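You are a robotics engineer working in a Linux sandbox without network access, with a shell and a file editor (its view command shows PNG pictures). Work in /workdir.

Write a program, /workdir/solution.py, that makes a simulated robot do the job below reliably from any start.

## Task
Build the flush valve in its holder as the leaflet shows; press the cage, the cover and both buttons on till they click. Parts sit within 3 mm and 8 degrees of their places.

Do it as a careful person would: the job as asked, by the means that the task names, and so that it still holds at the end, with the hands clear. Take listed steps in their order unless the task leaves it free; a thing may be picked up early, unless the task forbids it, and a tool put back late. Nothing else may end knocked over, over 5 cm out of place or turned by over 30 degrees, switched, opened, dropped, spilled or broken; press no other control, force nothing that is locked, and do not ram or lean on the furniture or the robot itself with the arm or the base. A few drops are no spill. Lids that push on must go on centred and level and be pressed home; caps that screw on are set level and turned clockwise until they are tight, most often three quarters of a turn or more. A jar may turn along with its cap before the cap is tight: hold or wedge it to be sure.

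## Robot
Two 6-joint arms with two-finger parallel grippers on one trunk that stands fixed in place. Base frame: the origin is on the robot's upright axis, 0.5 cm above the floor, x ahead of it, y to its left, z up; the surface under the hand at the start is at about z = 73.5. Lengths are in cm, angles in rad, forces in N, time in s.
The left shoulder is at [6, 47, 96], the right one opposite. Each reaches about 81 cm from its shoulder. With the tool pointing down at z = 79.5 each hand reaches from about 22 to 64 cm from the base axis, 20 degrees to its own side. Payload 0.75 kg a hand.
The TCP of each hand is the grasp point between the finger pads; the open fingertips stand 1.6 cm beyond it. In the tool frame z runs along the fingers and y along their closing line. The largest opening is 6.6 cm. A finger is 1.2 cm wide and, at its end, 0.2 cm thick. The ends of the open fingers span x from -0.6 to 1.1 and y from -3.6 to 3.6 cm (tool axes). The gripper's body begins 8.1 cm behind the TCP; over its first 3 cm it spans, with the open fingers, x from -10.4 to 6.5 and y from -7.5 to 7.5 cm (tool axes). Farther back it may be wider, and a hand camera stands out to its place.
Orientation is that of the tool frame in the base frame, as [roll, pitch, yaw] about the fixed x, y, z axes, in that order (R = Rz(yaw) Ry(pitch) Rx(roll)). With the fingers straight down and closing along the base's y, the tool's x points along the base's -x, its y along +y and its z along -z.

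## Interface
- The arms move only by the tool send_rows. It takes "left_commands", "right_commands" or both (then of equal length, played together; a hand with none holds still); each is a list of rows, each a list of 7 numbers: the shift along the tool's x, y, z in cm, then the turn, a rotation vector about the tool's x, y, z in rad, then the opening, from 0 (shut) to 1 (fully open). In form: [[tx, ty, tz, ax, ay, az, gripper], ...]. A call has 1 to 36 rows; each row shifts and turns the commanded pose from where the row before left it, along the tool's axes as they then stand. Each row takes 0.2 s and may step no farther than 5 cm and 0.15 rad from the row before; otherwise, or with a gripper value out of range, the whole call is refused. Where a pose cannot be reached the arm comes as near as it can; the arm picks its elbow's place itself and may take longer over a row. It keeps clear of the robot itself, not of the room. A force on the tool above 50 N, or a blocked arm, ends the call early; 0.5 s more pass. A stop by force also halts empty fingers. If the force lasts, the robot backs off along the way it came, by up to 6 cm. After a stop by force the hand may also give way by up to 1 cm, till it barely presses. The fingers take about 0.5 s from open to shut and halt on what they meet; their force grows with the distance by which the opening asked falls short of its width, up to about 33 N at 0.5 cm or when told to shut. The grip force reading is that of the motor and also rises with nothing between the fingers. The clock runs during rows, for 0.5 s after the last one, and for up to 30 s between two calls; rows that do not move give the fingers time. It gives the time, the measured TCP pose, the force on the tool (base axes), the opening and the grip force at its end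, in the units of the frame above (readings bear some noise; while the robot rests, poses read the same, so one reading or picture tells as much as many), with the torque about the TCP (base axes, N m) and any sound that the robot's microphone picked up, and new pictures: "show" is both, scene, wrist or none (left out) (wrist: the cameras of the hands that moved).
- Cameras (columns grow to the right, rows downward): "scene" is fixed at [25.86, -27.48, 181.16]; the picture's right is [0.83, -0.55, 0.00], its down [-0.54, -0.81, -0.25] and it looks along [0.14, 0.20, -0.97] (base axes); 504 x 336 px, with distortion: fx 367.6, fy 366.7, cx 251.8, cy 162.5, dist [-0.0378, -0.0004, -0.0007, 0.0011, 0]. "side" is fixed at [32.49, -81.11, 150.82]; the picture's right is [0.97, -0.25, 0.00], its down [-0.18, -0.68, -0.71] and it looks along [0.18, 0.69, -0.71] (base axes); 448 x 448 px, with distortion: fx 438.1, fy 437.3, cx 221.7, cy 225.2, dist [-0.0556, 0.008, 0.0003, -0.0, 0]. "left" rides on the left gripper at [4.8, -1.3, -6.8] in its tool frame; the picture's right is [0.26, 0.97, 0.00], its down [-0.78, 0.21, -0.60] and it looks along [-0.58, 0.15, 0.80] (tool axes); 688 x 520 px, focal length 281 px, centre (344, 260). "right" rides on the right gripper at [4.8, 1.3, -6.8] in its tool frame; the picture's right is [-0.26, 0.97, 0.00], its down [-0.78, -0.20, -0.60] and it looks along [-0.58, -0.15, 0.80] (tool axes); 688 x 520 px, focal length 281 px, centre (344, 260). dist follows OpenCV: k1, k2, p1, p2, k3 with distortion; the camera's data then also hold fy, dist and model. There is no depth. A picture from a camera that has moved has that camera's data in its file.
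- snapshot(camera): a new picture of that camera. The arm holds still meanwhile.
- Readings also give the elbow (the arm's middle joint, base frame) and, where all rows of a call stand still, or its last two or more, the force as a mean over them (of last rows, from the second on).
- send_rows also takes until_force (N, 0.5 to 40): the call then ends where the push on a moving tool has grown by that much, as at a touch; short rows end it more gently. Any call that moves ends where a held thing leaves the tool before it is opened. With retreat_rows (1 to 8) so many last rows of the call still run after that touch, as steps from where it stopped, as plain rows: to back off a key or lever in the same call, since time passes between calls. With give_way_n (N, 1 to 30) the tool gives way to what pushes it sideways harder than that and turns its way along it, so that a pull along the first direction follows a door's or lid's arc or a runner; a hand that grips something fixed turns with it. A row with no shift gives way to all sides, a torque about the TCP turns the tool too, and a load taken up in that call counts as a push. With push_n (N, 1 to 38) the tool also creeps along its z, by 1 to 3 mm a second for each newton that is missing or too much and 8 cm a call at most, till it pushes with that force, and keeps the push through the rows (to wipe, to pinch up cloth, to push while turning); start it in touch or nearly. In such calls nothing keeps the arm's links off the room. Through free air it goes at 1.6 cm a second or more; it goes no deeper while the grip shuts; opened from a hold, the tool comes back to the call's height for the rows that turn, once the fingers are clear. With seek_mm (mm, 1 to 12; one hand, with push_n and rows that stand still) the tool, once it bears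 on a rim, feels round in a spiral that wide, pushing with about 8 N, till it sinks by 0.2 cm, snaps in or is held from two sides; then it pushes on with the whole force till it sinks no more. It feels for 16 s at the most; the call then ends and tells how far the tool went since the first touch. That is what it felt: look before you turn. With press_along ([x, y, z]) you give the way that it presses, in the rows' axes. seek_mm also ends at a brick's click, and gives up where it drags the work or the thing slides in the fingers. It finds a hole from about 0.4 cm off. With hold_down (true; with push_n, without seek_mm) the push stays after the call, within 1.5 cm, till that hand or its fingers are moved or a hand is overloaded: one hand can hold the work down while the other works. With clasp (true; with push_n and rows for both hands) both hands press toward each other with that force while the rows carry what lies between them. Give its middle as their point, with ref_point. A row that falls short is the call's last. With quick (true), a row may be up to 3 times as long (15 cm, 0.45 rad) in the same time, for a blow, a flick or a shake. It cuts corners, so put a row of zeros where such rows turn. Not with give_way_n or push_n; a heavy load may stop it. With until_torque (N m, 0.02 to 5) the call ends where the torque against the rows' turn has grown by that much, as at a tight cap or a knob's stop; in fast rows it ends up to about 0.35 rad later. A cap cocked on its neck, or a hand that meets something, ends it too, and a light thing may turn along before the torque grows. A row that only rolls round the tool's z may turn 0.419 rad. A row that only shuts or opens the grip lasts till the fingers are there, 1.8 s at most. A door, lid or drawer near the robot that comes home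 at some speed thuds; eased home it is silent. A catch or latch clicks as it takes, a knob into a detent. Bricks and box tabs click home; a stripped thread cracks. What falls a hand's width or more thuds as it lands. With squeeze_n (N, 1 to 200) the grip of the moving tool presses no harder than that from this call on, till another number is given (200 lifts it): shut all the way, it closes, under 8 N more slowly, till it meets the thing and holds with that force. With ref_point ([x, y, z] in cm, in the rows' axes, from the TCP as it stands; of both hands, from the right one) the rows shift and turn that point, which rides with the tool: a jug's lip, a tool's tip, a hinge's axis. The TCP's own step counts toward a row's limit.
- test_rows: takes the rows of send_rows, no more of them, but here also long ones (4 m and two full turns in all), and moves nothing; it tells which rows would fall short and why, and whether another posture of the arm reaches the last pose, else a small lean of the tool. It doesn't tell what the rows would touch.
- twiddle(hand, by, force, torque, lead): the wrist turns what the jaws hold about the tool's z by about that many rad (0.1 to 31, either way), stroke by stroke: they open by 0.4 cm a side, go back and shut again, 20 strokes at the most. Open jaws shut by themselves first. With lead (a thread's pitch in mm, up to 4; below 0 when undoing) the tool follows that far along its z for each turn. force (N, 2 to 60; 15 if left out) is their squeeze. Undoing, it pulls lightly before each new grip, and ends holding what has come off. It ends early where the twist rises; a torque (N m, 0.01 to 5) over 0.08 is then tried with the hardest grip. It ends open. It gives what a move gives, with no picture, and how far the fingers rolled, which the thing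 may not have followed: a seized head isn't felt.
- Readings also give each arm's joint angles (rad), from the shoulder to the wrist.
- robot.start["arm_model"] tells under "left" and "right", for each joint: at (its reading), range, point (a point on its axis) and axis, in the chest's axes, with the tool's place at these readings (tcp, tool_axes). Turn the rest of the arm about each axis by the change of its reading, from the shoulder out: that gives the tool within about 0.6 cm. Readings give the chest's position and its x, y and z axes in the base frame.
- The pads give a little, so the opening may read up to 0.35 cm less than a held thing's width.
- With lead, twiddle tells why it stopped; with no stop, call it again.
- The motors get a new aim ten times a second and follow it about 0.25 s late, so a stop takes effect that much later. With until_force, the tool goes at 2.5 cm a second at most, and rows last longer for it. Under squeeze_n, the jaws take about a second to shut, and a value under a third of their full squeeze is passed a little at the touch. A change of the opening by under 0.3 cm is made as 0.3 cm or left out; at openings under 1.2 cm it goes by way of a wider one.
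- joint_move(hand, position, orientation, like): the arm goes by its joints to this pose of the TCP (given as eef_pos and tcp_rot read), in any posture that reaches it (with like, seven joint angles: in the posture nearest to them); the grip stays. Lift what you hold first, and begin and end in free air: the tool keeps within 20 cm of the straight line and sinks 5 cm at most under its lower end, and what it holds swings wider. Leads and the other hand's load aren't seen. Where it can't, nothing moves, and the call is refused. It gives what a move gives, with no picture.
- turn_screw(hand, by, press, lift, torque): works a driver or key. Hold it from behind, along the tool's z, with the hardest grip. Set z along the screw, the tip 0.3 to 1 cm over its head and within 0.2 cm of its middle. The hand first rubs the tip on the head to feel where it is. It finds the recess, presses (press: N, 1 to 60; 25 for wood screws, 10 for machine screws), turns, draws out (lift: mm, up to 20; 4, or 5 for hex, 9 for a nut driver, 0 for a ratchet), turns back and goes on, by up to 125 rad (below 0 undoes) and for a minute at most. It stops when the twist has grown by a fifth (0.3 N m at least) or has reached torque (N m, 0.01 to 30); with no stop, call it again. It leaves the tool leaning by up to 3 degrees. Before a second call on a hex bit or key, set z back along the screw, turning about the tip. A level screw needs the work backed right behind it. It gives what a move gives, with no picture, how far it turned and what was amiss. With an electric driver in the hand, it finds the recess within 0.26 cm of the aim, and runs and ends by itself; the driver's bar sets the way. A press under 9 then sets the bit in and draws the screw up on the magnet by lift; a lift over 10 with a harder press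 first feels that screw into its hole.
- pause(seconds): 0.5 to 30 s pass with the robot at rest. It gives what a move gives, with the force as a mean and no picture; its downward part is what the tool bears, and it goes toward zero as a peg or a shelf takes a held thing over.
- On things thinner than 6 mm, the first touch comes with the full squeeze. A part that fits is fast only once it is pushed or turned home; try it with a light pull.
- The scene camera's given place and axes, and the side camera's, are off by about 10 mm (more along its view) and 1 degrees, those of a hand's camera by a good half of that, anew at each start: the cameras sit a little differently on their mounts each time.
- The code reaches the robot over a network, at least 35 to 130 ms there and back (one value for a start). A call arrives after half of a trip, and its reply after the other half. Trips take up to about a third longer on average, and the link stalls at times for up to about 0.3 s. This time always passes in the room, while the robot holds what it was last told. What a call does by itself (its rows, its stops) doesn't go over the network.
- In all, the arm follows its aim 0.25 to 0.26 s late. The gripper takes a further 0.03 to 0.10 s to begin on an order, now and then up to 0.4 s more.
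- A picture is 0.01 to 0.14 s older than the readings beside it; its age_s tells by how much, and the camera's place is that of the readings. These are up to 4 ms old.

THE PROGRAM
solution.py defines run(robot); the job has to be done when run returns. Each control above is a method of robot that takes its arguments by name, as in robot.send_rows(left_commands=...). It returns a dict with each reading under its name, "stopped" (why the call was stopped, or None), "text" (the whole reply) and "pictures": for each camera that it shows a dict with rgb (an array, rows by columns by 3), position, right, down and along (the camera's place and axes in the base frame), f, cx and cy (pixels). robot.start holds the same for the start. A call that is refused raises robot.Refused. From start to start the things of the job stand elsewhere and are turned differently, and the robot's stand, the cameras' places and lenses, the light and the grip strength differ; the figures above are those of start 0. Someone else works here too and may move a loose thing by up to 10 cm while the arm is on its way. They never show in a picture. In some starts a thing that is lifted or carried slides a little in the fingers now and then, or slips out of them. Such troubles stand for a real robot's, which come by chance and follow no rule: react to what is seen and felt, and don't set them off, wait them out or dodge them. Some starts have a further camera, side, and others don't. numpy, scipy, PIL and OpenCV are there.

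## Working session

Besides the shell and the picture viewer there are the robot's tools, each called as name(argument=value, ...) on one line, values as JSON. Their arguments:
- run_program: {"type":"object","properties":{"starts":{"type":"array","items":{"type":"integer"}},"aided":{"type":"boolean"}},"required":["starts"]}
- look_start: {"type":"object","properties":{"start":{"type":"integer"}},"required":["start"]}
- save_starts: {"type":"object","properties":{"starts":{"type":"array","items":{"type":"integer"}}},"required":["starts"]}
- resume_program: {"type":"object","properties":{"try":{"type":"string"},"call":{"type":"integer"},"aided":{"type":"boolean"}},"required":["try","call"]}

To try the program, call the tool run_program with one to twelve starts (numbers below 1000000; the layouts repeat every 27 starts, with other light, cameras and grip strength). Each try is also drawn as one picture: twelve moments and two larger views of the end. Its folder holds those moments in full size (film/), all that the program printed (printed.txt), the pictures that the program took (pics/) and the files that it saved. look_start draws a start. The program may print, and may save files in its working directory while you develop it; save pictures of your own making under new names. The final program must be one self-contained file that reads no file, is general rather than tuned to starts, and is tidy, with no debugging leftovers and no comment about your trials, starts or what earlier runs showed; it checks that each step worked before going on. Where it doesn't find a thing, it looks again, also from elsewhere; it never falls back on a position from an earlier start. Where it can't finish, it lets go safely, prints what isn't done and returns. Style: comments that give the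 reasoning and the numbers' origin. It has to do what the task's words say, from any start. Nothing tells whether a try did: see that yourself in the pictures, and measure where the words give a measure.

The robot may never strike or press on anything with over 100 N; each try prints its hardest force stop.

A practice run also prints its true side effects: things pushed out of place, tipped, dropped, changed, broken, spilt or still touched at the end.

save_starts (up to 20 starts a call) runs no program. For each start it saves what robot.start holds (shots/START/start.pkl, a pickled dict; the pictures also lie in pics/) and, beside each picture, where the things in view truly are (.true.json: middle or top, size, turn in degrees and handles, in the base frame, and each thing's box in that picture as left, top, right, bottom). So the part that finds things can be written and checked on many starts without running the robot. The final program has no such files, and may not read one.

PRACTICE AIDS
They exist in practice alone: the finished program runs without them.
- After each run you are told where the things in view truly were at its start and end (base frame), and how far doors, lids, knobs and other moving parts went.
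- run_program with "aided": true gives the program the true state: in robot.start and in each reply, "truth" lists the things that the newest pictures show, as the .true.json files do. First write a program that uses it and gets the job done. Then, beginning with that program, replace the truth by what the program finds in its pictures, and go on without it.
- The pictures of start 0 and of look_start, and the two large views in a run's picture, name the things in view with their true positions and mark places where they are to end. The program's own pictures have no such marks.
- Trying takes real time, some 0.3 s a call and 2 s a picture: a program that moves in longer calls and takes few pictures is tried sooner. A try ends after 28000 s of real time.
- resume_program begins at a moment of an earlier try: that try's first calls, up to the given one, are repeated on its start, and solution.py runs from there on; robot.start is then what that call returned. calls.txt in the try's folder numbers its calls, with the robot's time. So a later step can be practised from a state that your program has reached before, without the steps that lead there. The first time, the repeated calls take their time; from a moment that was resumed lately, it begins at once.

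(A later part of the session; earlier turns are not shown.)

run_program(starts=[298,324,325,326,327,328,329,330,331,332,333,334], aided=true)

```text
start 298: the program ran to its end; ended at 959 s after 640 calls; force stops 0; side effects: none; picture: runs/035_start298/film.png
truly, at the start (base frame, cm): tank gasket middle [31.3, 3.4, 74.2], turned 46.0 degrees; valve seat middle [43.9, 18.5, 79.5], turned -127.0 degrees; valve seal middle [35.4, 40.4, 74.3], turned -32.0 degrees; lift tube middle [54.9, 20.1, 77.3], turned -83.0 degrees; green float middle [32.7, -7.8, 74.7], turned 17.0 degrees; blue float middle [47.7, 31.8, 75.1], turned -3.0 degrees; overflow pipe middle [44.4, -26.9, 79.7], turned -77.0 degrees; overflow funnel middle [48.5, -19.3, 75.1], turned 148.0 degrees; valve cage middle [56.7, -0.9, 76.3], turned 2.0 degrees; top cover middle [62.3, -13.5, 74.9], turned -71.0 degrees; big button middle [52.6, -40.2, 74.4], turned -23.0 degrees; small button middle [56.3, -28.0, 74.4], turned -168.0 degrees
truly, at the end (base frame, cm): tank gasket middle [47.8, -0.3, 77.5], turned -22.0 degrees; valve seat middle [47.9, -2.3, 81.6], turned -88.0 degrees; valve seal middle [47.8, -0.4, 79.6], turned 155.0 degrees; lift tube middle [47.8, -0.4, 83.1], turned 140.0 degrees; green float middle [47.9, -0.5, 81.6], turned 102.0 degrees; blue float middle [47.9, -0.4, 84.0], turned -126.0 degrees; overflow pipe middle [48.0, -5.4, 84.4], turned -61.0 degrees; overflow funnel middle [48.0, -5.3, 90.6], turned 59.0 degrees; valve cage middle [47.8, -0.4, 83.0], turned 138.0 degrees; top cover middle [47.9, -2.4, 87.9], turned -88.0 degrees; big button middle [47.8, 0.5, 89.0], turned 93.0 degrees; small button middle [47.9, -1.6, 89.0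], turned -87.0 degrees
The valve is built.
640 sim 958.90 real 1511.71 pictures 223

start 324: the program ran to its end; ended at 873 s after 607 calls; force stops 0; side effects: none; picture: runs/035_start324/film.png
truly, at the start (base frame, cm): tank gasket middle [37.9, 27.3, 74.0], turned -77.0 degrees; valve seat middle [33.5, -11.0, 79.5], turned -29.0 degrees; valve seal middle [21.2, 15.6, 74.1], turned -152.0 degrees; lift tube middle [48.9, 18.6, 77.3], turned -138.0 degrees; green float middle [43.7, 4.5, 74.5], turned -172.0 degrees; blue float middle [61.9, 26.2, 74.9], turned -7.0 degrees; overflow pipe middle [66.4, -23.4, 79.7], turned -99.0 degrees; overflow funnel middle [39.2, -47.0, 74.9], turned 74.0 degrees; valve cage middle [49.4, -49.3, 76.1], turned -70.0 degrees; top cover middle [45.5, -27.5, 74.7], turned -150.0 degrees; big button middle [46.3, -39.6, 74.2], turned -172.0 degrees; small button middle [40.7, -20.0, 74.2], turned 1.0 degrees
truly, at the end (base frame, cm): tank gasket middle [49.3, -7.6, 77.5], turned -17.0 degrees; valve seat middle [49.5, -9.6, 81.7], turned -85.0 degrees; valve seal middle [49.4, -7.6, 79.5], turned -32.0 degrees; lift tube middle [49.3, -7.6, 83.3], turned 79.0 degrees; green float middle [49.3, -7.6, 81.8], turned -103.0 degrees; blue float middle [49.3, -7.7, 84.2], turned 42.0 degrees; overflow pipe middle [49.8, -12.9, 84.7], turned -23.0 degrees; overflow funnel middle [49.8, -12.9, 91.0], turned 26.0 degrees; valve cage middle [49.3, -7.6, 83.1], turned 141.0 degrees; top cover middle [49.5, -9.8, 88.3], turned -85.0 degrees; big button middle [49.3, -6.7, 89.4], turned 95.0 degrees; small button middle [49.5, -8.9, 89.4], turned 95.0 degrees
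The valve is built.
607 sim 873.30 real 1395.44 pictures 220

start 325: the program ran to its end; ended at 951 s after 677 calls; force stops 0; side effects: none; picture: runs/035_start325/film.png
truly, at the start (base frame, cm): tank gasket middle [31.3, 3.4, 74.2], turned 46.0 degrees; valve seat middle [43.9, 18.5, 79.5], turned -127.0 degrees; valve seal middle [35.4, 40.4, 74.3], turned -32.0 degrees; lift tube middle [54.9, 20.1, 77.3], turned -83.0 degrees; green float middle [32.7, -7.8, 74.7], turned 17.0 degrees; blue float middle [47.7, 31.8, 75.1], turned -3.0 degrees; overflow pipe middle [44.4, -26.8, 79.7], turned -77.0 degrees; overflow funnel middle [48.5, -19.3, 75.1], turned 148.0 degrees; valve cage middle [56.7, -0.9, 76.3], turned 2.0 degrees; top cover middle [62.3, -13.5, 74.9], turned -71.0 degrees; big button middle [52.6, -40.2, 74.4], turned -23.0 degrees; small button middle [56.3, -28.0, 74.4], turned -168.0 degrees
truly, at the end (base frame, cm): tank gasket middle [47.8, -0.3, 77.5], turned -22.0 degrees; valve seat middle [47.9, -2.2, 81.6], turned -89.0 degrees; valve seal middle [47.8, -0.3, 79.6], turned 156.0 degrees; lift tube middle [47.8, -0.3, 83.1], turned -97.0 degrees; green float middle [47.8, -0.3, 81.6], turned -67.0 degrees; blue float middle [47.9, -0.2, 84.0], turned -100.0 degrees; overflow pipe middle [48.0, -5.3, 84.4], turned -107.0 degrees; overflow funnel middle [48.0, -5.3, 90.6], turned 80.0 degrees; valve cage middle [47.9, -0.3, 83.0], turned 135.0 degrees; top cover middle [47.9, -2.4, 87.9], turned -88.0 degrees; big button middle [47.8, 0.6, 89.0], turned 91.0 degrees; small button middle [47.9, -1.6, 89.0], turned -88.0 degrees
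The valve is built.
677 sim 950.90 real 1571.83 pictures 238

start 326: the program ran to its end; ended at 1066 s after 737 calls; force stops 0; side effects: none; picture: runs/035_start326/film.png
truly, at the start (base frame, cm): tank gasket middle [31.3, -4.9, 74.1], turned 113.0 degrees; valve seat middle [34.1, 13.8, 79.3], turned -169.0 degrees; valve seal middle [57.3, -4.7, 74.2], turned -164.0 degrees; lift tube middle [44.3, 4.8, 77.2], turned 63.0 degrees; green float middle [39.0, -10.7, 74.6], turned 158.0 degrees; blue float middle [55.4, 5.5, 75.0], turned -127.0 degrees; overflow pipe middle [48.6, -30.4, 79.5], turned -84.0 degrees; overflow funnel middle [55.1, -27.7, 75.0], turned 38.0 degrees; valve cage middle [58.0, -39.7, 76.1], turned 155.0 degrees; top cover middle [52.8, -17.7, 74.8], turned 104.0 degrees; big button middle [65.2, -48.2, 74.3], turned 107.0 degrees; small button middle [34.4, -35.0, 74.3], turned 62.0 degrees
truly, at the end (base frame, cm): tank gasket middle [49.1, -4.4, 77.4], turned 164.0 degrees; valve seat middle [48.9, -6.3, 81.4], turned -93.0 degrees; valve seal middle [49.0, -4.3, 79.4], turned -144.0 degrees; lift tube middle [49.1, -4.3, 82.9], turned -55.0 degrees; green float middle [49.0, -4.3, 81.4], turned -98.0 degrees; blue float middle [49.1, -4.3, 83.7], turned -119.0 degrees; overflow pipe middle [48.8, -9.3, 84.2], turned -84.0 degrees; overflow funnel middle [48.8, -9.2, 90.3], turned 96.0 degrees; valve cage middle [49.0, -4.4, 82.8], turned -48.0 degrees; top cover middle [48.9, -6.4, 87.7], turned -93.0 degrees; big button middle [49.1, -3.4, 88.8], turned -93.0 degrees; small button middle [49.0, -5.6, 88.8], turned 86.0 degrees
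The valve is built.
737 sim 1065.60 real 1949.12 pictures 241

start 327: the program ran to its end; ended at 998 s after 681 calls; force stops 0; side effects: none; picture: runs/035_start327/film.png
truly, at the start (base frame, cm): tank gasket middle [58.5, 19.2, 74.5], turned -105.0 degrees; valve seat middle [35.0, 3.9, 79.7], turned 108.0 degrees; valve seal middle [55.6, -9.9, 74.6], turned -169.0 degrees; lift tube middle [50.6, 32.3, 77.6], turned 90.0 degrees; green float middle [56.8, 45.1, 75.0], turned -175.0 degrees; blue float middle [47.8, 46.5, 75.4], turned 110.0 degrees; overflow pipe middle [45.7, -10.8, 79.9], turned -65.0 degrees; overflow funnel middle [34.5, -22.3, 75.4], turned -174.0 degrees; valve cage middle [62.7, 3.3, 76.5], turned -167.0 degrees; top cover middle [60.7, -34.8, 75.1], turned 111.0 degrees; big button middle [40.6, -7.5, 74.7], turned -137.0 degrees; small button middle [64.3, -5.0, 74.7], turned -6.0 degrees
truly, at the end (base frame, cm): tank gasket middle [53.7, 7.4, 77.8], turned 172.0 degrees; valve seat middle [53.5, 5.5, 81.8], turned -95.0 degrees; valve seal middle [53.6, 7.4, 79.9], turned 146.0 degrees; lift tube middle [53.7, 7.4, 83.3], turned 0.0 degrees; green float middle [53.7, 7.3, 81.9], turned -175.0 degrees; blue float middle [53.7, 7.3, 84.2], turned 4.0 degrees; overflow pipe middle [53.2, 2.3, 84.6], turned -98.0 degrees; overflow funnel middle [53.2, 2.2, 90.6], turned 132.0 degrees; valve cage middle [53.7, 7.4, 83.1], turned -138.0 degrees; top cover middle [53.5, 5.4, 88.0], turned -95.0 degrees; big button middle [53.8, 8.3, 89.1], turned -95.0 degrees; small button middle [53.6, 6.1, 89.1], turned -96.0 degrees
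green float: it isn't between the fingers
The valve is built.
681 sim 998.00 real 1571.87 pictures 236

start 328: the program ran to its end; ended at 857 s after 612 calls; force stops 0; side effects: none; picture: runs/035_start328/film.png
truly, at the start (base frame, cm): tank gasket middle [27.1, 19.8, 75.4], turned -39.0 degrees; valve seat middle [39.3, 16.4, 80.8], turned 123.0 degrees; valve seal middle [51.6, 43.1, 75.5], turned -26.0 degrees; lift tube middle [63.7, 21.6, 78.6], turned 36.0 degrees; green float middle [56.5, 22.4, 75.9], turned 2.0 degrees; blue float middle [33.6, 1.1, 76.3], turned 25.0 degrees; overflow pipe middle [47.9, -25.2, 81.0], turned -63.0 degrees; overflow funnel middle [54.0, -49.7, 76.3], turned 11.0 degrees; valve cage middle [55.6, -18.0, 77.5], turned -80.0 degrees; top cover middle [35.2, -9.2, 76.1], turned 25.0 degrees; big button middle [45.7, -13.3, 75.6], turned -136.0 degrees; small button middle [35.8, -19.5, 75.6], turned 151.0 degrees
truly, at the end (base frame, cm): tank gasket middle [47.4, -0.9, 78.8], turned 17.0 degrees; valve seat middle [47.4, -2.9, 82.9], turned -90.0 degrees; valve seal middle [47.4, -1.0, 80.9], turned -170.0 degrees; lift tube middle [47.4, -1.0, 84.4], turned 27.0 degrees; green float middle [47.3, -1.0, 82.9], turned -143.0 degrees; blue float middle [47.4, -1.0, 85.3], turned 87.0 degrees; overflow pipe middle [47.4, -6.1, 85.8], turned -41.0 degrees; overflow funnel middle [47.4, -6.1, 92.0], turned 109.0 degrees; valve cage middle [47.4, -1.0, 84.3], turned -136.0 degrees; top cover middle [47.4, -3.0, 89.3], turned -90.0 degrees; big button middle [47.4, 0.0, 90.5], turned 91.0 degrees; small button middle [47.4, -2.3, 90.5], turned -89.0 degrees
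The valve is built.
612 sim 857.30 real 1424.21 pictures 216

start 329: the program ran to its end; ended at 1072 s after 722 calls; force stops 0; side effects: none; picture: runs/035_start329/film.png
truly, at the start (base frame, cm): tank gasket middle [56.8, 21.6, 74.7], turned 14.0 degrees; valve seat middle [32.3, 39.0, 80.1], turned 69.0 degrees; valve seal middle [55.7, 52.3, 74.8], turned 98.0 degrees; lift tube middle [50.4, 30.4, 77.9], turned 2.0 degrees; green float middle [57.5, 6.6, 75.2], turned -32.0 degrees; blue float middle [39.9, 24.8, 75.6], turned -47.0 degrees; overflow pipe middle [66.3, -11.6, 80.2], turned -102.0 degrees; overflow funnel middle [49.7, -32.9, 75.6], turned -31.0 degrees; valve cage middle [48.9, -14.2, 76.8], turned 20.0 degrees; top cover middle [25.1, -0.9, 75.4], turned -21.0 degrees; big button middle [45.8, -3.5, 74.9], turned -134.0 degrees; small button middle [63.7, -3.6, 74.9], turned 124.0 degrees
truly, at the end (base frame, cm): tank gasket middle [47.2, 9.4, 78.1], turned -52.0 degrees; valve seat middle [47.5, 7.4, 82.2], turned -83.0 degrees; valve seal middle [47.2, 9.3, 80.2], turned -97.0 degrees; lift tube middle [47.2, 9.4, 83.7], turned 26.0 degrees; green float middle [47.3, 9.4, 82.2], turned -56.0 degrees; blue float middle [47.3, 9.3, 84.6], turned -95.0 degrees; overflow pipe middle [47.8, 4.3, 85.1], turned -74.0 degrees; overflow funnel middle [47.7, 4.3, 91.3], turned 39.0 degrees; valve cage middle [47.2, 9.3, 83.6], turned -128.0 degrees; top cover middle [47.4, 7.3, 88.6], turned -85.0 degrees; big button middle [47.1, 10.3, 89.7], turned 96.0 degrees; small button middle [47.4, 8.1, 89.7], turned -83.0 degrees
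gasket: it isn't between the fingers
The valve is built.
722 sim 1072.00 real 1675.77 pictures 249

start 330: the program ran to its end; ended at 1043 s after 711 calls; force stops 0; side effects: none; picture: runs/035_start330/film.png
truly, at the start (base frame, cm): tank gasket middle [52.1, 10.6, 74.3], turned -83.0 degrees; valve seat middle [42.9, 29.8, 79.5], turned -5.0 degrees; valve seal middle [59.5, 33.1, 74.4], turned 75.0 degrees; lift tube middle [41.7, 1.2, 77.4], turned 75.0 degrees; green float middle [58.2, -21.6, 74.8], turned -49.0 degrees; blue float middle [66.6, 30.4, 75.2], turned 135.0 degrees; overflow pipe middle [47.4, -34.5, 79.7], turned -87.0 degrees; overflow funnel middle [32.8, -22.4, 75.2], turned 50.0 degrees; valve cage middle [64.0, -33.1, 76.3], turned 144.0 degrees; top cover middle [27.2, -31.5, 75.0], turned 96.0 degrees; big button middle [45.4, -44.2, 74.5], turned -164.0 degrees; small button middle [38.9, -16.4, 74.5], turned -166.0 degrees
truly, at the end (base frame, cm): tank gasket middle [49.9, -4.2, 77.6], turned -23.0 degrees; valve seat middle [49.7, -6.2, 81.6], turned -95.0 degrees; valve seal middle [49.9, -4.3, 79.6], turned 104.0 degrees; lift tube middle [49.8, -4.3, 83.0], turned 72.0 degrees; green float middle [49.8, -4.3, 81.6], turned 35.0 degrees; blue float middle [49.9, -4.3, 83.9], turned 76.0 degrees; overflow pipe middle [49.5, -9.2, 84.3], turned -80.0 degrees; overflow funnel middle [49.6, -9.2, 90.3], turned 91.0 degrees; valve cage middle [49.9, -4.3, 82.9], turned -50.0 degrees; top cover middle [49.7, -6.3, 87.7], turned -94.0 degrees; big button middle [49.9, -3.4, 88.8], turned -94.0 degrees; small button middle [49.8, -5.5, 88.8], turned -94.0 degrees
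The valve is built.
711 sim 1042.50 real 2010.70 pictures 242

start 331: the program ran to its end; ended at 913 s after 648 calls; force stops 0; side effects: none; picture: runs/035_start331/film.png
truly, at the start (base frame, cm): tank gasket middle [27.8, 3.5, 74.2], turned 164.0 degrees; valve seat middle [47.8, 27.7, 79.6], turned 72.0 degrees; valve seal middle [42.5, -13.9, 74.3], turned -110.0 degrees; lift tube middle [37.2, 41.6, 77.4], turned -145.0 degrees; green float middle [66.9, 28.4, 74.7], turned -149.0 degrees; blue float middle [37.3, 9.9, 75.1], turned -1.0 degrees; overflow pipe middle [49.4, -11.8, 79.8], turned -54.0 degrees; overflow funnel middle [54.5, -41.4, 75.1], turned 122.0 degrees; valve cage middle [57.8, -10.2, 76.3], turned 116.0 degrees; top cover middle [31.4, -28.0, 74.9], turned -37.0 degrees; big button middle [38.8, -1.1, 74.4], turned -130.0 degrees; small button middle [48.5, -17.0, 74.4], turned 5.0 degrees
truly, at the end (base frame, cm): tank gasket middle [48.3, 2.3, 77.6], turned -93.0 degrees; valve seat middle [48.3, 0.3, 81.8], turned -88.0 degrees; valve seal middle [48.2, 2.3, 79.7], turned 8.0 degrees; lift tube middle [48.2, 2.3, 83.4], turned -123.0 degrees; green float middle [48.3, 2.3, 81.9], turned 90.0 degrees; blue float middle [48.3, 2.3, 84.3], turned 36.0 degrees; overflow pipe middle [48.5, -2.9, 84.7], turned 43.0 degrees; overflow funnel middle [48.5, -2.8, 91.0], turned -137.0 degrees; valve cage middle [48.3, 2.3, 83.2], turned -133.0 degrees; top cover middle [48.3, 0.2, 88.3], turned -88.0 degrees; big button middle [48.2, 3.3, 89.5], turned -88.0 degrees; small button middle [48.3, 1.0, 89.5], turned 90.0 degrees
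green float: it isn't between the fingers
The valve is built.
648 sim 913.00 real 1419.94 pictures 230

start 332: the program ran to its end; ended at 900 s after 677 calls; force stops 0; side effects: none; picture: runs/035_start332/film.png
truly, at the start (base frame, cm): tank gasket middle [30.6, -2.2, 75.1], turned 46.0 degrees; valve seat middle [42.3, 3.5, 80.2], turned -93.0 degrees; valve seal middle [43.5, 29.1, 75.2], turned 126.0 degrees; lift tube middle [50.1, 26.2, 78.1], turned 167.0 degrees; green float middle [56.9, 20.2, 75.6], turned 12.0 degrees; blue float middle [70.4, 34.0, 76.0], turned 29.0 degrees; overflow pipe middle [46.6, -27.9, 80.4], turned -117.0 degrees; overflow funnel middle [63.8, -5.2, 76.0], turned 139.0 degrees; valve cage middle [58.2, -16.0, 77.1], turned 126.0 degrees; top cover middle [63.5, -38.7, 75.7], turned -73.0 degrees; big button middle [43.4, -15.0, 75.3], turned 46.0 degrees; small button middle [39.2, -8.0, 75.3], turned -40.0 degrees
truly, at the end (base frame, cm): tank gasket middle [49.8, 1.4, 78.3], turned -22.0 degrees; valve seat middle [49.9, -0.5, 82.2], turned -87.0 degrees; valve seal middle [49.7, 1.4, 80.4], turned 123.0 degrees; lift tube middle [49.8, 1.3, 83.7], turned 84.0 degrees; green float middle [49.7, 1.3, 82.3], turned -39.0 degrees; blue float middle [49.8, 1.3, 84.5], turned -17.0 degrees; overflow pipe middle [50.1, -3.5, 84.9], turned -155.0 degrees; overflow funnel middle [50.1, -3.5, 90.8], turned -176.0 degrees; valve cage middle [49.8, 1.4, 83.5], turned -132.0 degrees; top cover middle [49.9, -0.6, 88.3], turned -86.0 degrees; big button middle [49.7, 2.2, 89.3], turned -86.0 degrees; small button middle [49.9, 0.2, 89.3], turned -83.0 degrees
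The valve is built.
677 sim 899.80 real 1561.13 pictures 244

start 333: the program ran to its end; ended at 859 s after 604 calls; force stops 0; side effects: none; picture: runs/035_start333/film.png
truly, at the start (base frame, cm): tank gasket middle [33.7, 2.5, 73.5], turned -141.0 degrees; valve seat middle [39.9, 18.3, 78.7], turned 88.0 degrees; valve seal middle [61.4, 11.0, 73.6], turned -33.0 degrees; lift tube middle [54.1, 32.5, 76.6], turned -2.0 degrees; green float middle [64.7, 41.3, 74.0], turned -57.0 degrees; blue float middle [63.2, 25.0, 74.4], turned 10.0 degrees; overflow pipe middle [51.6, -22.9, 78.9], turned -92.0 degrees; overflow funnel middle [27.2, -12.1, 74.4], turned 110.0 degrees; valve cage middle [53.0, -14.3, 75.5], turned 36.0 degrees; top cover middle [45.0, -14.3, 74.1], turned -83.0 degrees; big button middle [43.6, 7.6, 73.7], turned -15.0 degrees; small button middle [62.5, -11.2, 73.7], turned -115.0 degrees
truly, at the end (base frame, cm): tank gasket middle [52.9, 3.6, 76.8], turned 119.0 degrees; valve seat middle [53.0, 1.6, 80.9], turned -89.0 degrees; valve seal middle [52.9, 3.6, 78.8], turned -60.0 degrees; lift tube middle [52.9, 3.5, 82.3], turned -168.0 degrees; green float middle [53.0, 3.5, 80.9], turned -120.0 degrees; blue float middle [53.0, 3.5, 83.2], turned -47.0 degrees; overflow pipe middle [53.1, -1.5, 83.7], turned -118.0 degrees; overflow funnel middle [53.1, -1.4, 89.8], turned 43.0 degrees; valve cage middle [52.9, 3.5, 82.2], turned -133.0 degrees; top cover middle [53.0, 1.5, 87.1], turned -89.0 degrees; big button middle [52.9, 4.4, 88.3], turned -88.0 degrees; small button middle [53.0, 2.3, 88.3], turned 92.0 degrees
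The valve is built.
604 sim 858.50 real 1456.98 pictures 216

start 334: the program ran to its end; ended at 881 s after 637 calls; force stops 0; side effects: none; picture: runs/035_start334/film.png
truly, at the start (base frame, cm): tank gasket middle [53.1, 17.9, 74.8], turned -178.0 degrees; valve seat middle [34.2, 15.4, 80.3], turned -152.0 degrees; valve seal middle [63.0, 36.0, 74.9], turned -24.0 degrees; lift tube middle [49.6, 28.6, 78.1], turned 56.0 degrees; green float middle [36.1, 5.4, 75.3], turned 43.0 degrees; blue float middle [40.4, 26.9, 75.7], turned 168.0 degrees; overflow pipe middle [45.0, -24.7, 80.5], turned -119.0 degrees; overflow funnel middle [58.9, 0.7, 75.7], turned -168.0 degrees; valve cage middle [62.6, -12.7, 76.9], turned 158.0 degrees; top cover middle [53.3, -27.4, 75.4], turned -90.0 degrees; big button middle [47.8, -12.9, 75.0], turned -34.0 degrees; small button middle [53.9, -13.7, 75.0], turned -74.0 degrees
truly, at the end (base frame, cm): tank gasket middle [47.8, 1.7, 78.2], turned 115.0 degrees; valve seat middle [47.9, -0.4, 82.5], turned -87.0 degrees; valve seal middle [47.9, 1.6, 80.4], turned -28.0 degrees; lift tube middle [47.9, 1.7, 84.1], turned -15.0 degrees; green float middle [47.8, 1.7, 82.5], turned 104.0 degrees; blue float middle [47.8, 1.7, 85.0], turned 108.0 degrees; overflow pipe middle [48.1, -3.7, 85.5], turned -102.0 degrees; overflow funnel middle [48.1, -3.6, 91.9], turned -169.0 degrees; valve cage middle [47.9, 1.6, 84.0], turned -132.0 degrees; top cover middle [48.0, -0.5, 89.1], turned -87.0 degrees; big button middle [47.8, 2.6, 90.3], turned -87.0 degrees; small button middle [47.9, 0.3, 90.3], turned 93.0 degrees
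The valve is built.
637 sim 880.60 real 1474.25 pictures 222
```

```bash
cd /workdir && cat dev/lg && for r in runs/035_*; do echo $r $(grep -c SETBACK $r/log.txt) $(grep -ci click $r/log.txt) $(grep -c Traceback $r/log.txt); done; cat dev/rounds.py
```

```text
#!/bin/bash
# lg RUN FROM TO [exclude regex]
awk -v a=$2 -v b=$3 '$1>=a && $1<=b' $(ls -d /workdir/runs/*$1 | tail -1)/log.txt | grep -Ev "${4:-zzzz}" | cut -c1-${W:-150}
runs/035_start298 0 0 0
runs/035_start324 0 0 0
runs/035_start325 0 0 0
runs/035_start326 0 0 0
runs/035_start327 1 0 0
runs/035_start328 0 0 0
runs/035_start329 1 0 0
runs/035_start330 0 0 0
runs/035_start331 1 0 0
runs/035_start332 0 0 0
runs/035_start333 0 0 0
runs/035_start334 0 0 0
import glob,collections
R=collections.defaultdict(list)
for f in sorted(glob.glob('/workdir/runs/0[23]*/log.txt')):
    if f.split('/')[-2]<'024': continue
    p=None
    for l in open(f):
        w=l.split()
        if len(w)<2: continue
        if w[1]=='==': p=w[2];top=0;rounds=0;above=False;last=0
        if w[1]=='plan' and w[2]=='press': above=True;R[p+' presses'].append(rounds)
        if w[1]=='sink':
            if int(w[2])>=15>last: rounds+=1
            last=int(w[2])
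        if w[1]=='!!' and 'snap' in l: R[p].append(('A' if above else '')+str(rounds))
for p,v in R.items(): print(p,sorted(collections.Counter(v).items()))
```

```bash
cd /workdir && for r in runs/035_*; do echo $r; awk '/== big/{p=1} p' $r/log.txt | grep -E "==|placed|click|inspect" | cut -c1-150; done | head -150
```

```text
runs/035_start298
482 == big button
520 placed [6.5 7.4] [0.8 0.2 0.9 0.6 -0.2 -0.9]
549 placed [7.6 8.1] [0.1 0. -0.4 0.1 -1.4 1.5]
549 == small button
583 placed [7.4 7.1] [0.5 -0.2 0.9 -1.4 -0.6 0.7]
608 placed [7.1 6.1] [-0.2 -1.1 0.3 -0.1 1. 0.3]
633 placed [7.2 7.2] [-0.4 -0.5 -0.3 0.1 1.6 0.7]
638 inspect funnel [9.1] [-0. 0.8 0.3 0.2 0.2 -0. ]
638 inspect big button [8.4] [-0. 0.1 -0.6 -0.4 -0.9 1.6]
638 inspect small button [8.4] [-0.3 -0.6 -0.3 -0.3 2. 0.7]
638 == funnel
638 == big button
638 == small button
runs/035_start324
472 == big button
509 placed [6.4 7.6] [0.6 -0.1 1.7 -1.4 -1.5 -0.6]
534 placed [5.3 7.7] [0.1 -0.1 0.5 -1.9 -0.2 0.3]
534 == small button
571 placed [6.7 7.1] [-0.8 -0.4 1.7 -0.8 2. -0.7]
600 placed [6.1 6.8] [-0.2 -0.2 0.1 -0.2 1.7 0.2]
605 inspect funnel [9.2] [0.2 0.5 0.4 -0.2 -0.5 -0. ]
605 inspect big button [8.] [-0. -0.1 -0.3 -1. -0.9 -0.3]
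605 inspect small button [7.7] [-0.2 -0.2 -0.1 0.1 1.5 -0.4]
605 == funnel
605 == big button
605 == small button
runs/035_start325
549 == big button
588 placed [7.8 5.3] [-0.1 0.9 1. 2.2 0.2 1.6]
610 placed [7.8 6.9] [-0.1 0.1 -0.4 -0.9 0.3 -0.1]
610 == small button
647 placed [8. 7.3] [-0.1 -0.6 1.2 -1.2 -0.6 -2.7]
670 placed [7.7 6. ] [-0.6 0.4 -0.6 0.6 0.7 -0.3]
675 inspect funnel [9.1] [0.7 0.3 0.2 0.4 -0.1 0. ]
675 inspect big button [8.1] [-0.1 -0. -0.3 -0.3 -0.3 0.5]
675 inspect small button [7.8] [-0.1 -0. -0.2 0.3 1. 0.6]
675 == funnel
675 == big button
675 == small button
runs/035_start326
495 == big button
543 placed [3.9 6.8] [0.3 0.8 1.5 0.2 -4.7 -0.8]
568 placed [6.8 7.6] [0.3 0.3 -0.4 -0.9 -1.6 -0.1]
568 == small button
607 placed [7. 7.6] [0. -0.6 1.4 -1.9 0.5 -0.7]
633 placed [6.6 6.7] [0.2 -0.7 1.2 -1. 0.6 1.8]
666 placed [7.2 4.4] [5.4 4.9 4.4 -3.9 11.8 -1. ]
729 placed [7.2 7.5] [0.3 -0.4 -0.2 -0.8 -1.4 -1.6]
735 inspect funnel [8.8] [0.5 -0.1 0.4 -0.5 0.3 0. ]
735 inspect big button [8.1] [0.1 0.3 -0.5 -1.4 -0.8 0.8]
735 inspect small button [6.8] [-0.2 -0.3 -0.2 0.9 0.5 -1.4]
735 == funnel
735 == big button
735 == small button
runs/035_start327
528 == big button
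562 placed [7.4 0. ] [0. 0. 0.7 -1.3 -0.3 0.5]
587 placed [7. 6.6] [0.3 0.1 -0.4 -1.7 -1.8 -0.9]
587 == small button
650 placed [6.9 6. ] [-0.5 -0.3 1.8 -0.9 -1.1 1.6]
674 placed [7.2 6.3] [-0.2 -0.2 -0.1 -0.9 -0.5 -0.4]
679 inspect funnel [8.7] [0.3 0.2 0.4 0. -0.1 0. ]
679 inspect big button [7.8] [0. 0. -0.5 -0.4 -1.4 0.1]
679 inspect small button [7.6] [-0.2 -0. 0. -0. -1. -0.1]
679 == funnel
679 == big button
679 == small button
runs/035_start328
481 == big button
516 placed [6.5 6.7] [0.5 -0.2 1.3 -1.1 -0.1 -0.9]
541 placed [7.3 6.5] [0.5 0.4 -0.6 0.3 -1. 1. ]
541 == small button
576 placed [7.1 8.3] [0.2 0.5 1.4 1.2 0.8 0.4]
605 placed [7.7 6.8] [0.2 0.6 -0.3 0.4 -0.6 1.2]
610 inspect funnel [8.7] [0.4 -0.2 -0. -0.3 0.3 0. ]
610 inspect big button [8.3] [0.2 0.1 -0.4 -0.8 -0.6 0.6]
610 inspect small button [8.] [0.5 0.4 -0.4 -0.9 -1.6 0. ]
610 == funnel
610 == big button
610 == small button
runs/035_start329
559 == big button
635 placed [7.5 5.8] [-0.3 -0.2 -0.1 -1. -0.6 0.9]
635 == small button
694 placed [6.7 6.3] [0.2 -0.7 1.6 -2.8 -1.5 0. ]
716 placed [7.2 6.3] [0.6 -0.6 -0.7 -3. -0.8 -1.4]
720 inspect funnel [9. 8.8] [-0.1 -0.6 0.1 0.1 0. -0. ]
720 inspect big button [7.7 8. ] [-0. 0. -0.5 -0.5 -0.2 0.9]
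720 inspect small button [6.9 7.3] [0.2 0. -0.3 -0.7 -1. 0.9]
720 == funnel
720 == big button
720 == small button
runs/035_start330
572 == big button
612 placed [6.8 7.1] [-0.6 1. 2.4 1.3 1.8 -0.5]
639 placed [7.2 6.3] [-0.5 0. -0.6 0.3 1.8 0.9]
639 == small button
677 placed [7.7 7.2] [0.8 -0.7 1.3 -0.9 -2.5 0.4]
704 placed [7.7 6. ] [0. 0. 0.2 1.3 1.6 -1. ]
709 inspect funnel [8.6] [0.2 -0.6 0.2 -0.4 -0.1 -0. ]
709 inspect big button [7.6] [-0. -0. -0.5 0.6 0.9 -0.2]
709 inspect small button [7.7] [-0.1 0.2 -0.1 1.3 2.5 -0.9]
709 == funnel
709 == big button
709 == small button
runs/035_start331
489 == big button
528 placed [7.9 7. ] [-0.1 0.2 1.2 0.9 0.3 0.1]
554 placed [7.5 7.1] [-0.1 -0.1 -0.2 0.1 0.8 -0. ]
554 == small button
613 placed [8.1 7.2] [0.1 -0.2 1.1 -0.5 -0.1 1.4]
641 placed [8. 7.1] [-0.5 0.4 -0.4 -0.1 1.5 -1.2]
646 inspect funnel [8.7] [0.8 -0.6 0.2 -0.2 0.2 0. ]
646 inspect big button [8.1] [-0.1 0. -0.3 0.3 1.4 -0.1]
646 inspect small button [7.5] [0. 0.3 -0.1 0.8 0. -1.4]
646 == funnel
646 == big button
646 == small button
runs/035_start332
571 == big button
616 placed [7. 3.] [0.9 -1.9 -1.9 -0.3 7.2 -1.1]
637 placed [6.2 6.9] [-0.4 -0.4 -0.3 -0.6 6. -0.1]
637 == small button
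670 placed [7.3 7.5] [0.3 0.2 -0.5 1.1 0.1 2.2]
675 inspect funnel [8.8] [0.4 -0.3 0.2 -0.5 -0.4 -0. ]
675 inspect big button [7.4] [-0.5 0.2 -0.3 0.1 1.9 0.6]
675 inspect small button [8.2] [-0. 0.1 -0.2 0.9 0.5 1.6]
675 == funnel
675 == big button
675 == small button
runs/035_start333
455 == big button
492 placed [7.7 4.6] [0.9 1. 2.2 2.5 1.3 -0.8]
518 placed [7.5 6.3] [-0.1 0.5 -0.1 1.5 1.3 0.7]
518 == small button
572 placed [7.8 6.6] [0.3 -0.5 0.8 -0.5 -1.2 1.3]
597 placed [8. 6.4] [0.7 -0.4 -0.4 -0.7 -1.7 0.4]
602 inspect funnel [8.9] [-0. 0.9 0.1 0.3 -0. 0. ]
602 inspect big button [8.5] [-0.2 0.2 -0.6 0.5 0.8 1.2]
602 inspect small button [7.] [0.2 -0.4 -0.2 -0.9 -0.3 0.9]
602 == funnel
602 == big button
602 == small button
runs/035_start334
474 == big button
529 placed [8.4 7.3] [-0.1 -0.1 1. 0.4 1.6 0.8]
553 placed [7.8 6.2] [0.1 -0.3 -0.3 -0.9 1.3 1. ]
553 == small button
605 placed [7.3 6.5] [0.4 -0.3 0.4 -1.1 -1.3 -0.4]
```

```bash
cd /workdir && W=130 dev/lg 035_start326 607 735
```

```text
607 #209 r 7
607 placed [7. 7.6] [0. -0.6 1.4 -1.9 0.5 -0.7]
607 plan press small button 0 45.00 [1. 1.6]
612 #210 l 0
613 #211 r 12
617 #212 l 4
618 #213 r 12
621 settle 2 [-0.2 0.2 2.6] [0.1 -0. -0.1] drift [-0.3 -0.2 0.8 0.4 -0.5 -0.1]
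623 sink 3 [1.1 -2.5 1.2 -0.2 0.2 0.2] [-4.3, 4.6, 4.3] 0.00
624 sink 7 [0.5 -2.6 0.8 -0.1 0.3 0.5] [4.9, -4.0, 12.0] 0.00
625 sink 11 [1.8 -2.6 0.2 -0.3 0.2 0.5] [1.8, -2.3, 14.9] 0.00
626 sink 11 [1.4 -2.9 0.4 -0.4 -0.1 0. ] [-2.7, 3.5, 11.7] 0.00
627 sink 15 [1.6 -2.8 0.1 -0.4 0.3 0.3] [1.7, -1.5, 17.6] 0.00
628 sink 18 [1.9 -2.9 -0.1 -0.4 -0.1 0.4] [-2.2, 1.7, 20.2] 0.00
632 #214 l 4
633 #215 r 12
633 placed [6.6 6.7] [0.2 -0.7 1.2 -1. 0.6 1.8]
633 plan press small button 1 20.00 [1.7 1.7]
638 #216 r 2
639 #217 l 10
643 #218 r 1 cover:0.21/0.5 funnel:0.16/0.8 small button:0.35/2.8 big button:0.28/1.4
644 #219 l 2 seat:0.23/1.5 pipe:0.26/1.6 cover:0.26/1.1 cage:0.23/0.8 gasket:0.33/1.0 funnel:0.15/0.5 big button:0.34/1.8
649 settle 3 [-8.6 1.8 -20.7] [-1.4 1.8 -0.5] drift [0.3 0.7 0.3 -0.1 0.1 -0. ]
651 sink 3 [-0.7 -1.5 0.5 -0.2 -0.4 0.1] [3.3, 0.3, 10.7] 0.00
652 sink 7 [-1.6 -1.5 0.3 -0.1 -0.2 -0.2] [-4.1, -4.5, 13.2] 0.00
653 sink 10 [-1.2 -3.1 0.3 -0.3 -0.1 -0.5] [-4.7, -5.2, 16.3] 0.00
654 sink 14 [-0.6 -1.5 0. -0.1 -0.3 0.2] [1.9, -0.7, 21.0] 0.00
655 sink 17 [-0.9 -1.7 -0.3 -0.3 -0. -0.1] [-4.7, -4.9, 25.1] 0.00
656 sink 21 [-0.6 -0.2 -0.2 -0.1 0.1 -0.3] [-4.7, -4.4, 23.6] 0.00
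657 sink 24 [-0.5 -0.1 -0.2 -0.1 0. -0.1] [-3.0, -4.1, 27.1] 0.00
658 sink 28 [-0.5 -0.4 -0.5 -0.3 0.1 0.2] [-2.4, -4.7, 32.5] 0.00
659 sink 31 [-0.4 -0.2 -0.5 -0.3 0.1 0.2] [-0.3, -2.8, 33.8] 0.00
660 sink 35 [-0.6 0.2 -0.5 -0.1 0.2 0.2] [-3.4, -3.4, 36.4] 0.00
661 sink 36 [-0.6 0.2 -0.5 -0.1 0.2 0.2] [-4.5, -4.8, 34.2] 0.00
665 #220 l 4 seat:0.36/1.9 pipe:0.37/0.6 cover:0.28/2.0 cage:0.37/2.2 funnel:0.18/3.3 big button:0.41/2.0 small button:0.40/3.0
666 #221 r 3 cover:0.37/1.6 funnel:0.18/1.3 big button:0.36/2.3 small button:0.26/3.4
666 choose [4.1 5. 4.5 4.5]
666 choose [5.9 6.1 4. 4.4 5.7 5.8 5.5 6.5 6.5 6.7 7.1 5.9 6.5 4.2 4.9 4.6 4.5 5. 5.7 6. 6.7 6.6 6.5 7. 4.7 4.1 4.5 5. 5.1 5.1 5.5
666 placed [7.2 4.4] [5.4 4.9 4.4 -3.9 11.8 -1. ]
666 plan small button right tilt 25 stops 0 costs 9.66 4.92
669 #222 r 5 cover:0.31/2.2 funnel:0.17/1.2 big button:0.36/1.2
670 settle 0 [0.1 0.5 0.3] [0.3 -0.5 0.1] drift [0.1 0.2 -0.5 0.1 0.4 -0.2]
672 #223 r 1 cover:0.28/3.2 funnel:0.15/2.3 small button:0.25/1.5 big button:0.31/2.3
672 settle 0 [0.1 -0.3 1.4] [0.3 -0.3 0.1] drift [0.1 0.1 -0.2 0. 0.1 -0.2]
673 gap 3.28 expected 3.24 31.50
674 #224 r 2 funnel:0.15/0.9 small button:0.32/2.2 big button:0.34/1.3
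674 refit in hand 0.35 2.03
676 #225 r 2 funnel:0.15/1.4 small button:0.39/3.8 big button:0.37/0.5
676 refit in hand 0.37 2.84
677 #226 l 8 cover:0.20/1.7 small button:0.68/2.3
677 error [6.3 1.5 4.4 -5.4 11.6 0.9] [9. 2. 4.1 -2. -0.6 3.8]
678 #227 r 2 funnel:0.16/1.9 small button:0.27/2.0 big button:0.33/0.4
678 refit in hand 0.34 2.47
679 #228 l 8 cover:0.18/1.4 small button:0.75/0.9
679 error [8.6 1.7 4.1 -1.9 -0.7 3.5] [10.1 1.9 4. -0.6 -6.5 4.6]
680 settle 1 [0.6 0.1 0.6] [-0.2 0.2 -0.3] drift [0.1 0.2 -0.5 0. 0.3 -0.2]
681 sink 0 [0.8 -0.8 3.6 -0.2 -0.1 -0.1] [-2.9, -1.8, 0.9] 3.26
682 sink 4 [-1.7 -1.5 2.6 -0.2 -0.2 -0. ] [5.1, 3.2, 9.2] 3.26
683 sink 4 [-1.6 -1.5 2.6 -0.1 -0.1 -0. ] [-6.2, -7.6, 4.2] 3.26
685 #229 r 7 small button:0.65/2.8
685 in hand change [2.1 -0.8 -1.4 -2.9 -0.4 0.8] 3.26
686 #230 l 11 small button:0.73/1.7
686 error [-1.6 -1.5 2.7 -0. -0.1 -0.1] [-0.7 -1.6 2.3 -2.3 -0.7 1.2]
687 sink 0 [0.2 -0.3 2.7 -0.3 -0.3 -0. ] [-6.2, -6.7, 0.8] 3.26
688 sink 4 [0.2 -0.5 2.4 -0.2 -0.4 -0.2] [-4.6, -4.9, 5.7] 3.26
689 sink 8 [-0.1 -0.8 1.8 -0.2 -0.2 0. ] [-6.7, -5.6, 9.4] 3.25
690 sink 9 [-0.1 -0.7 1.7 -0.2 -0.1 0.1] [-4.3, -3.9, 10.0] 3.25
691 sink 13 [-0. -0.7 1.7 -0.1 -0.1 -0.1] [-3.9, -5.0, 16.4] 3.25
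692 sink 16 [-0.3 -0.3 1.4 -0.1 -0.1 0. ] [2.3, 0.2, 21.5] 3.25
693 sink 20 [-0.2 -0.4 1.4 -0.1 -0.1 -0.1] [-4.1, -6.6, 21.1] 3.25
695 #231 r 6 small button:0.67/2.5
695 in hand change [-0. -0.7 -0.3 -2.1 1.5 -2.2] 3.25
696 #232 l 12 small button:0.69/1.4
696 error [0.6 -1. 2.5 -0. -0.1 0.1] [-0.1 -1.5 2.4 -1.2 1.5 -1.5]
698 sink 0 [-1.1 -1.2 2.4 -0.4 -0.1 -0.1] [2.9, 1.8, 4.6] 3.25
699 sink 4 [-1. -1.1 2.3 -0.2 0.1 -0. ] [-4.7, -5.6, 5.6] 3.25
700 sink 8 [-0.9 -1. 1.5 -0.1 -0.2 -0.1] [-2.7, -4.9, 13.2] 3.25
701 sink 8 [-0.5 -1.4 1.5 0.1 0.2 -0.1] [-6.7, -6.7, 10.8] 3.23
702 sink 12 [-0.9 -0.9 1.3 -0.2 -0.2 -0.2] [5.0, 3.5, 11.2] 3.23
703 sink 16 [-0.8 -1.2 1.2 -0.2 -0. 0. ] [-5.1, -6.4, 17.2] 3.23
704 sink 20 [-0.8 -1.3 1.2 -0.1 0.2 0. ] [-5.5, -7.2, 20.5] 3.23
705 sink 24 [-1.2 -0.8 1.2 -0.1 0.2 0. ] [5.0, 3.5, 20.0] 3.23
706 sink 28 [-1.3 -0.5 1.1 -0.2 -0.1 0. ] [1.3, -1.9, 20.3] 3.23
707 sink 28 [-0.9 -0.7 0.7 -0.4 -0.2 -0.1] [4.0, 0.4, 30.5] 3.23
709 #233 r 6 small button:0.78/0.9
710 #234 l 12 small button:0.70/1.2
710 error [-0.5 -1.5 1.9 -0.5 -0.4 -0.4] [-0.3 -1.3 2.1 -0.7 -1. -0.3]
711 sink 0 [-0.7 -0.8 2.5 -0.5 -0.5 -0.4] [-5.7, -5.3, 2.1] 3.23
712 sink 4 [-0.8 -0.9 2.2 -0.2 -0. 0.1] [-4.1, -5.0, 6.3] 3.22
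713 sink 8 [-0.7 -0.8 1.9 -0.4 -0.2 -0.1] [1.9, -0.1, 10.5] 3.22
714 sink 12 [-0.1 -1. 1.7 -0.4 -0.2 0. ] [2.6, 0.4, 16.2] 3.22
715 sink 16 [-0. -0.9 1.7 -0.3 -0.1 0. ] [-0.8, -3.6, 17.0] 3.22
716 sink 19 [-0.5 -0.7 1.5 -0.1 -0. -0. ] [-4.4, -6.1, 20.7] 3.22
717 sink 23 [-0.4 -0.6 1.3 -0.3 -0.1 -0. ] [2.0, -0.3, 28.1] 3.22
718 sink 27 [-0.4 -0.7 1.3 -0.3 -0.1 -0. ] [-3.3, -5.5, 26.5] 3.22
719 sink 31 [-0.4 -0.6 1.3 -0.3 -0.1 -0. ] [0.5, -0.6, 30.5] 3.22
720 sink 35 [-0.7 -0.6 0.9 -0.3 -0.2 -0. ] [5.3, 1.7, 38.8] 3.22
721 !! {'heard': 'snap'}
721 sink 36 [-1.4 -0.3 -1. -0.1 0.1 -0.1] [0.0, -3.6, 31.6] 3.22
723 #235 r 7 small button:0.79/1.3
724 #236 l 11 small button:0.67/1.1
724 error [-0.8 -0.6 -1.1 -0.2 -0.2 -0.1] [0.6 -0.8 -0.2 -0.5 0. -1.4]
728 #237 l 12
729 #238 r 5
729 placed [7.2 7.5] [0.3 -0.4 -0.2 -0.8 -1.4 -1.6]
734 #239 l 0
735 #240 r 10
735 inspect funnel [8.8] [0.5 -0.1 0.4 -0.5 0.3 0. ]
735 inspect big button [8.1] [0.1 0.3 -0.5 -1.4 -0.8 0.8]
735 inspect small button [6.8] [-0.2 -0.3 -0.2 0.9 0.5 -1.4]
735 == funnel
735 == big button
735 == small button
```

```bash
cd /workdir && W=130 dev/lg 035_start332 595 640
```

```text
595 #213 r 6 big button:0.65/3.5
595 in hand change [-0.1 0.3 4.1 -0.7 0. 1. ] 2.12
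596 #214 l 10 big button:0.71/0.9
596 error [-0.5 -0.3 0. 0.2 0.1 0.2] [-0.6 -1.1 4.6 -0.5 0.1 1.1]
598 sink 0 [-0.2 1.1 14.5 0.3 -0.2 0. ] [-3.4, -6.9, -0.3] 2.12
599 #215 r 6 big button:0.73/0.9
600 #216 l 10 big button:0.69/0.6
600 error [-0.2 1.1 14.5 0.3 -0.2 0. ] [-0.3 1.2 14.7 0.5 0.4 0. ]
601 settle 1 [0.2 -0.7 -1.1] [0. 0.2 -0.2] drift [-0.2 -0.2 0.6 -0.6 -0.3 0. ]
602 sink 0 [0.5 -0.2 1.1 0.2 -0.5 0.4] [-0.1, -0.4, 3.0] 2.12
604 #217 r 6 big button:0.72/0.3
605 #218 l 10 big button:0.69/1.2
605 error [0.4 1.3 1.1 0.7 -0.6 0.8] [0.1 0.6 1.3 0.8 -0.4 0.7]
606 sink 0 [-0.8 0. 1.6 0.4 0. 0.5] [-5.2, -7.8, 2.8] 2.12
607 sink 3 [-1.9 0.6 1.7 0.3 0.5 0.3] [0.0, 3.7, 6.7] 2.12
609 #219 r 6 big button:0.80/0.9
610 #220 l 10 big button:0.71/1.4
610 error [-2.2 0.7 2.1 0.2 0.5 0.2] [-2. 0.5 1.7 0.2 0.3 0.7]
615 #221 l 10
616 #222 r 4 big button:0.38/4.3
616 placed [7. 3.] [0.9 -1.9 -1.9 -0.3 7.2 -1.1]
616 plan press big button 0 35.00 [1.3 1.4]
621 #223 l 3
622 #224 r 11
626 #225 l 7 green float:0.32/2.3
627 #226 r 11
630 settle 2 [-0.1 -0.2 -0.3] [-0.2 0.1 0.4] drift [-0.3 -0.3 0.8 -0.2 -0.1 0.4]
632 !! {'heard': 'snap'}
632 sink 3 [1.6 -0.5 -2. 0.4 -0.2 -0.1] [5.0, -4.6, 1.8] 0.00
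636 #227 l 6
637 #228 r 11
637 placed [6.2 6.9] [-0.4 -0.4 -0.3 -0.6 6. -0.1]
637 == small button
637 plan small button left tilt 35 stops 0 costs 0.22 2.33
640 #229 l 6
```

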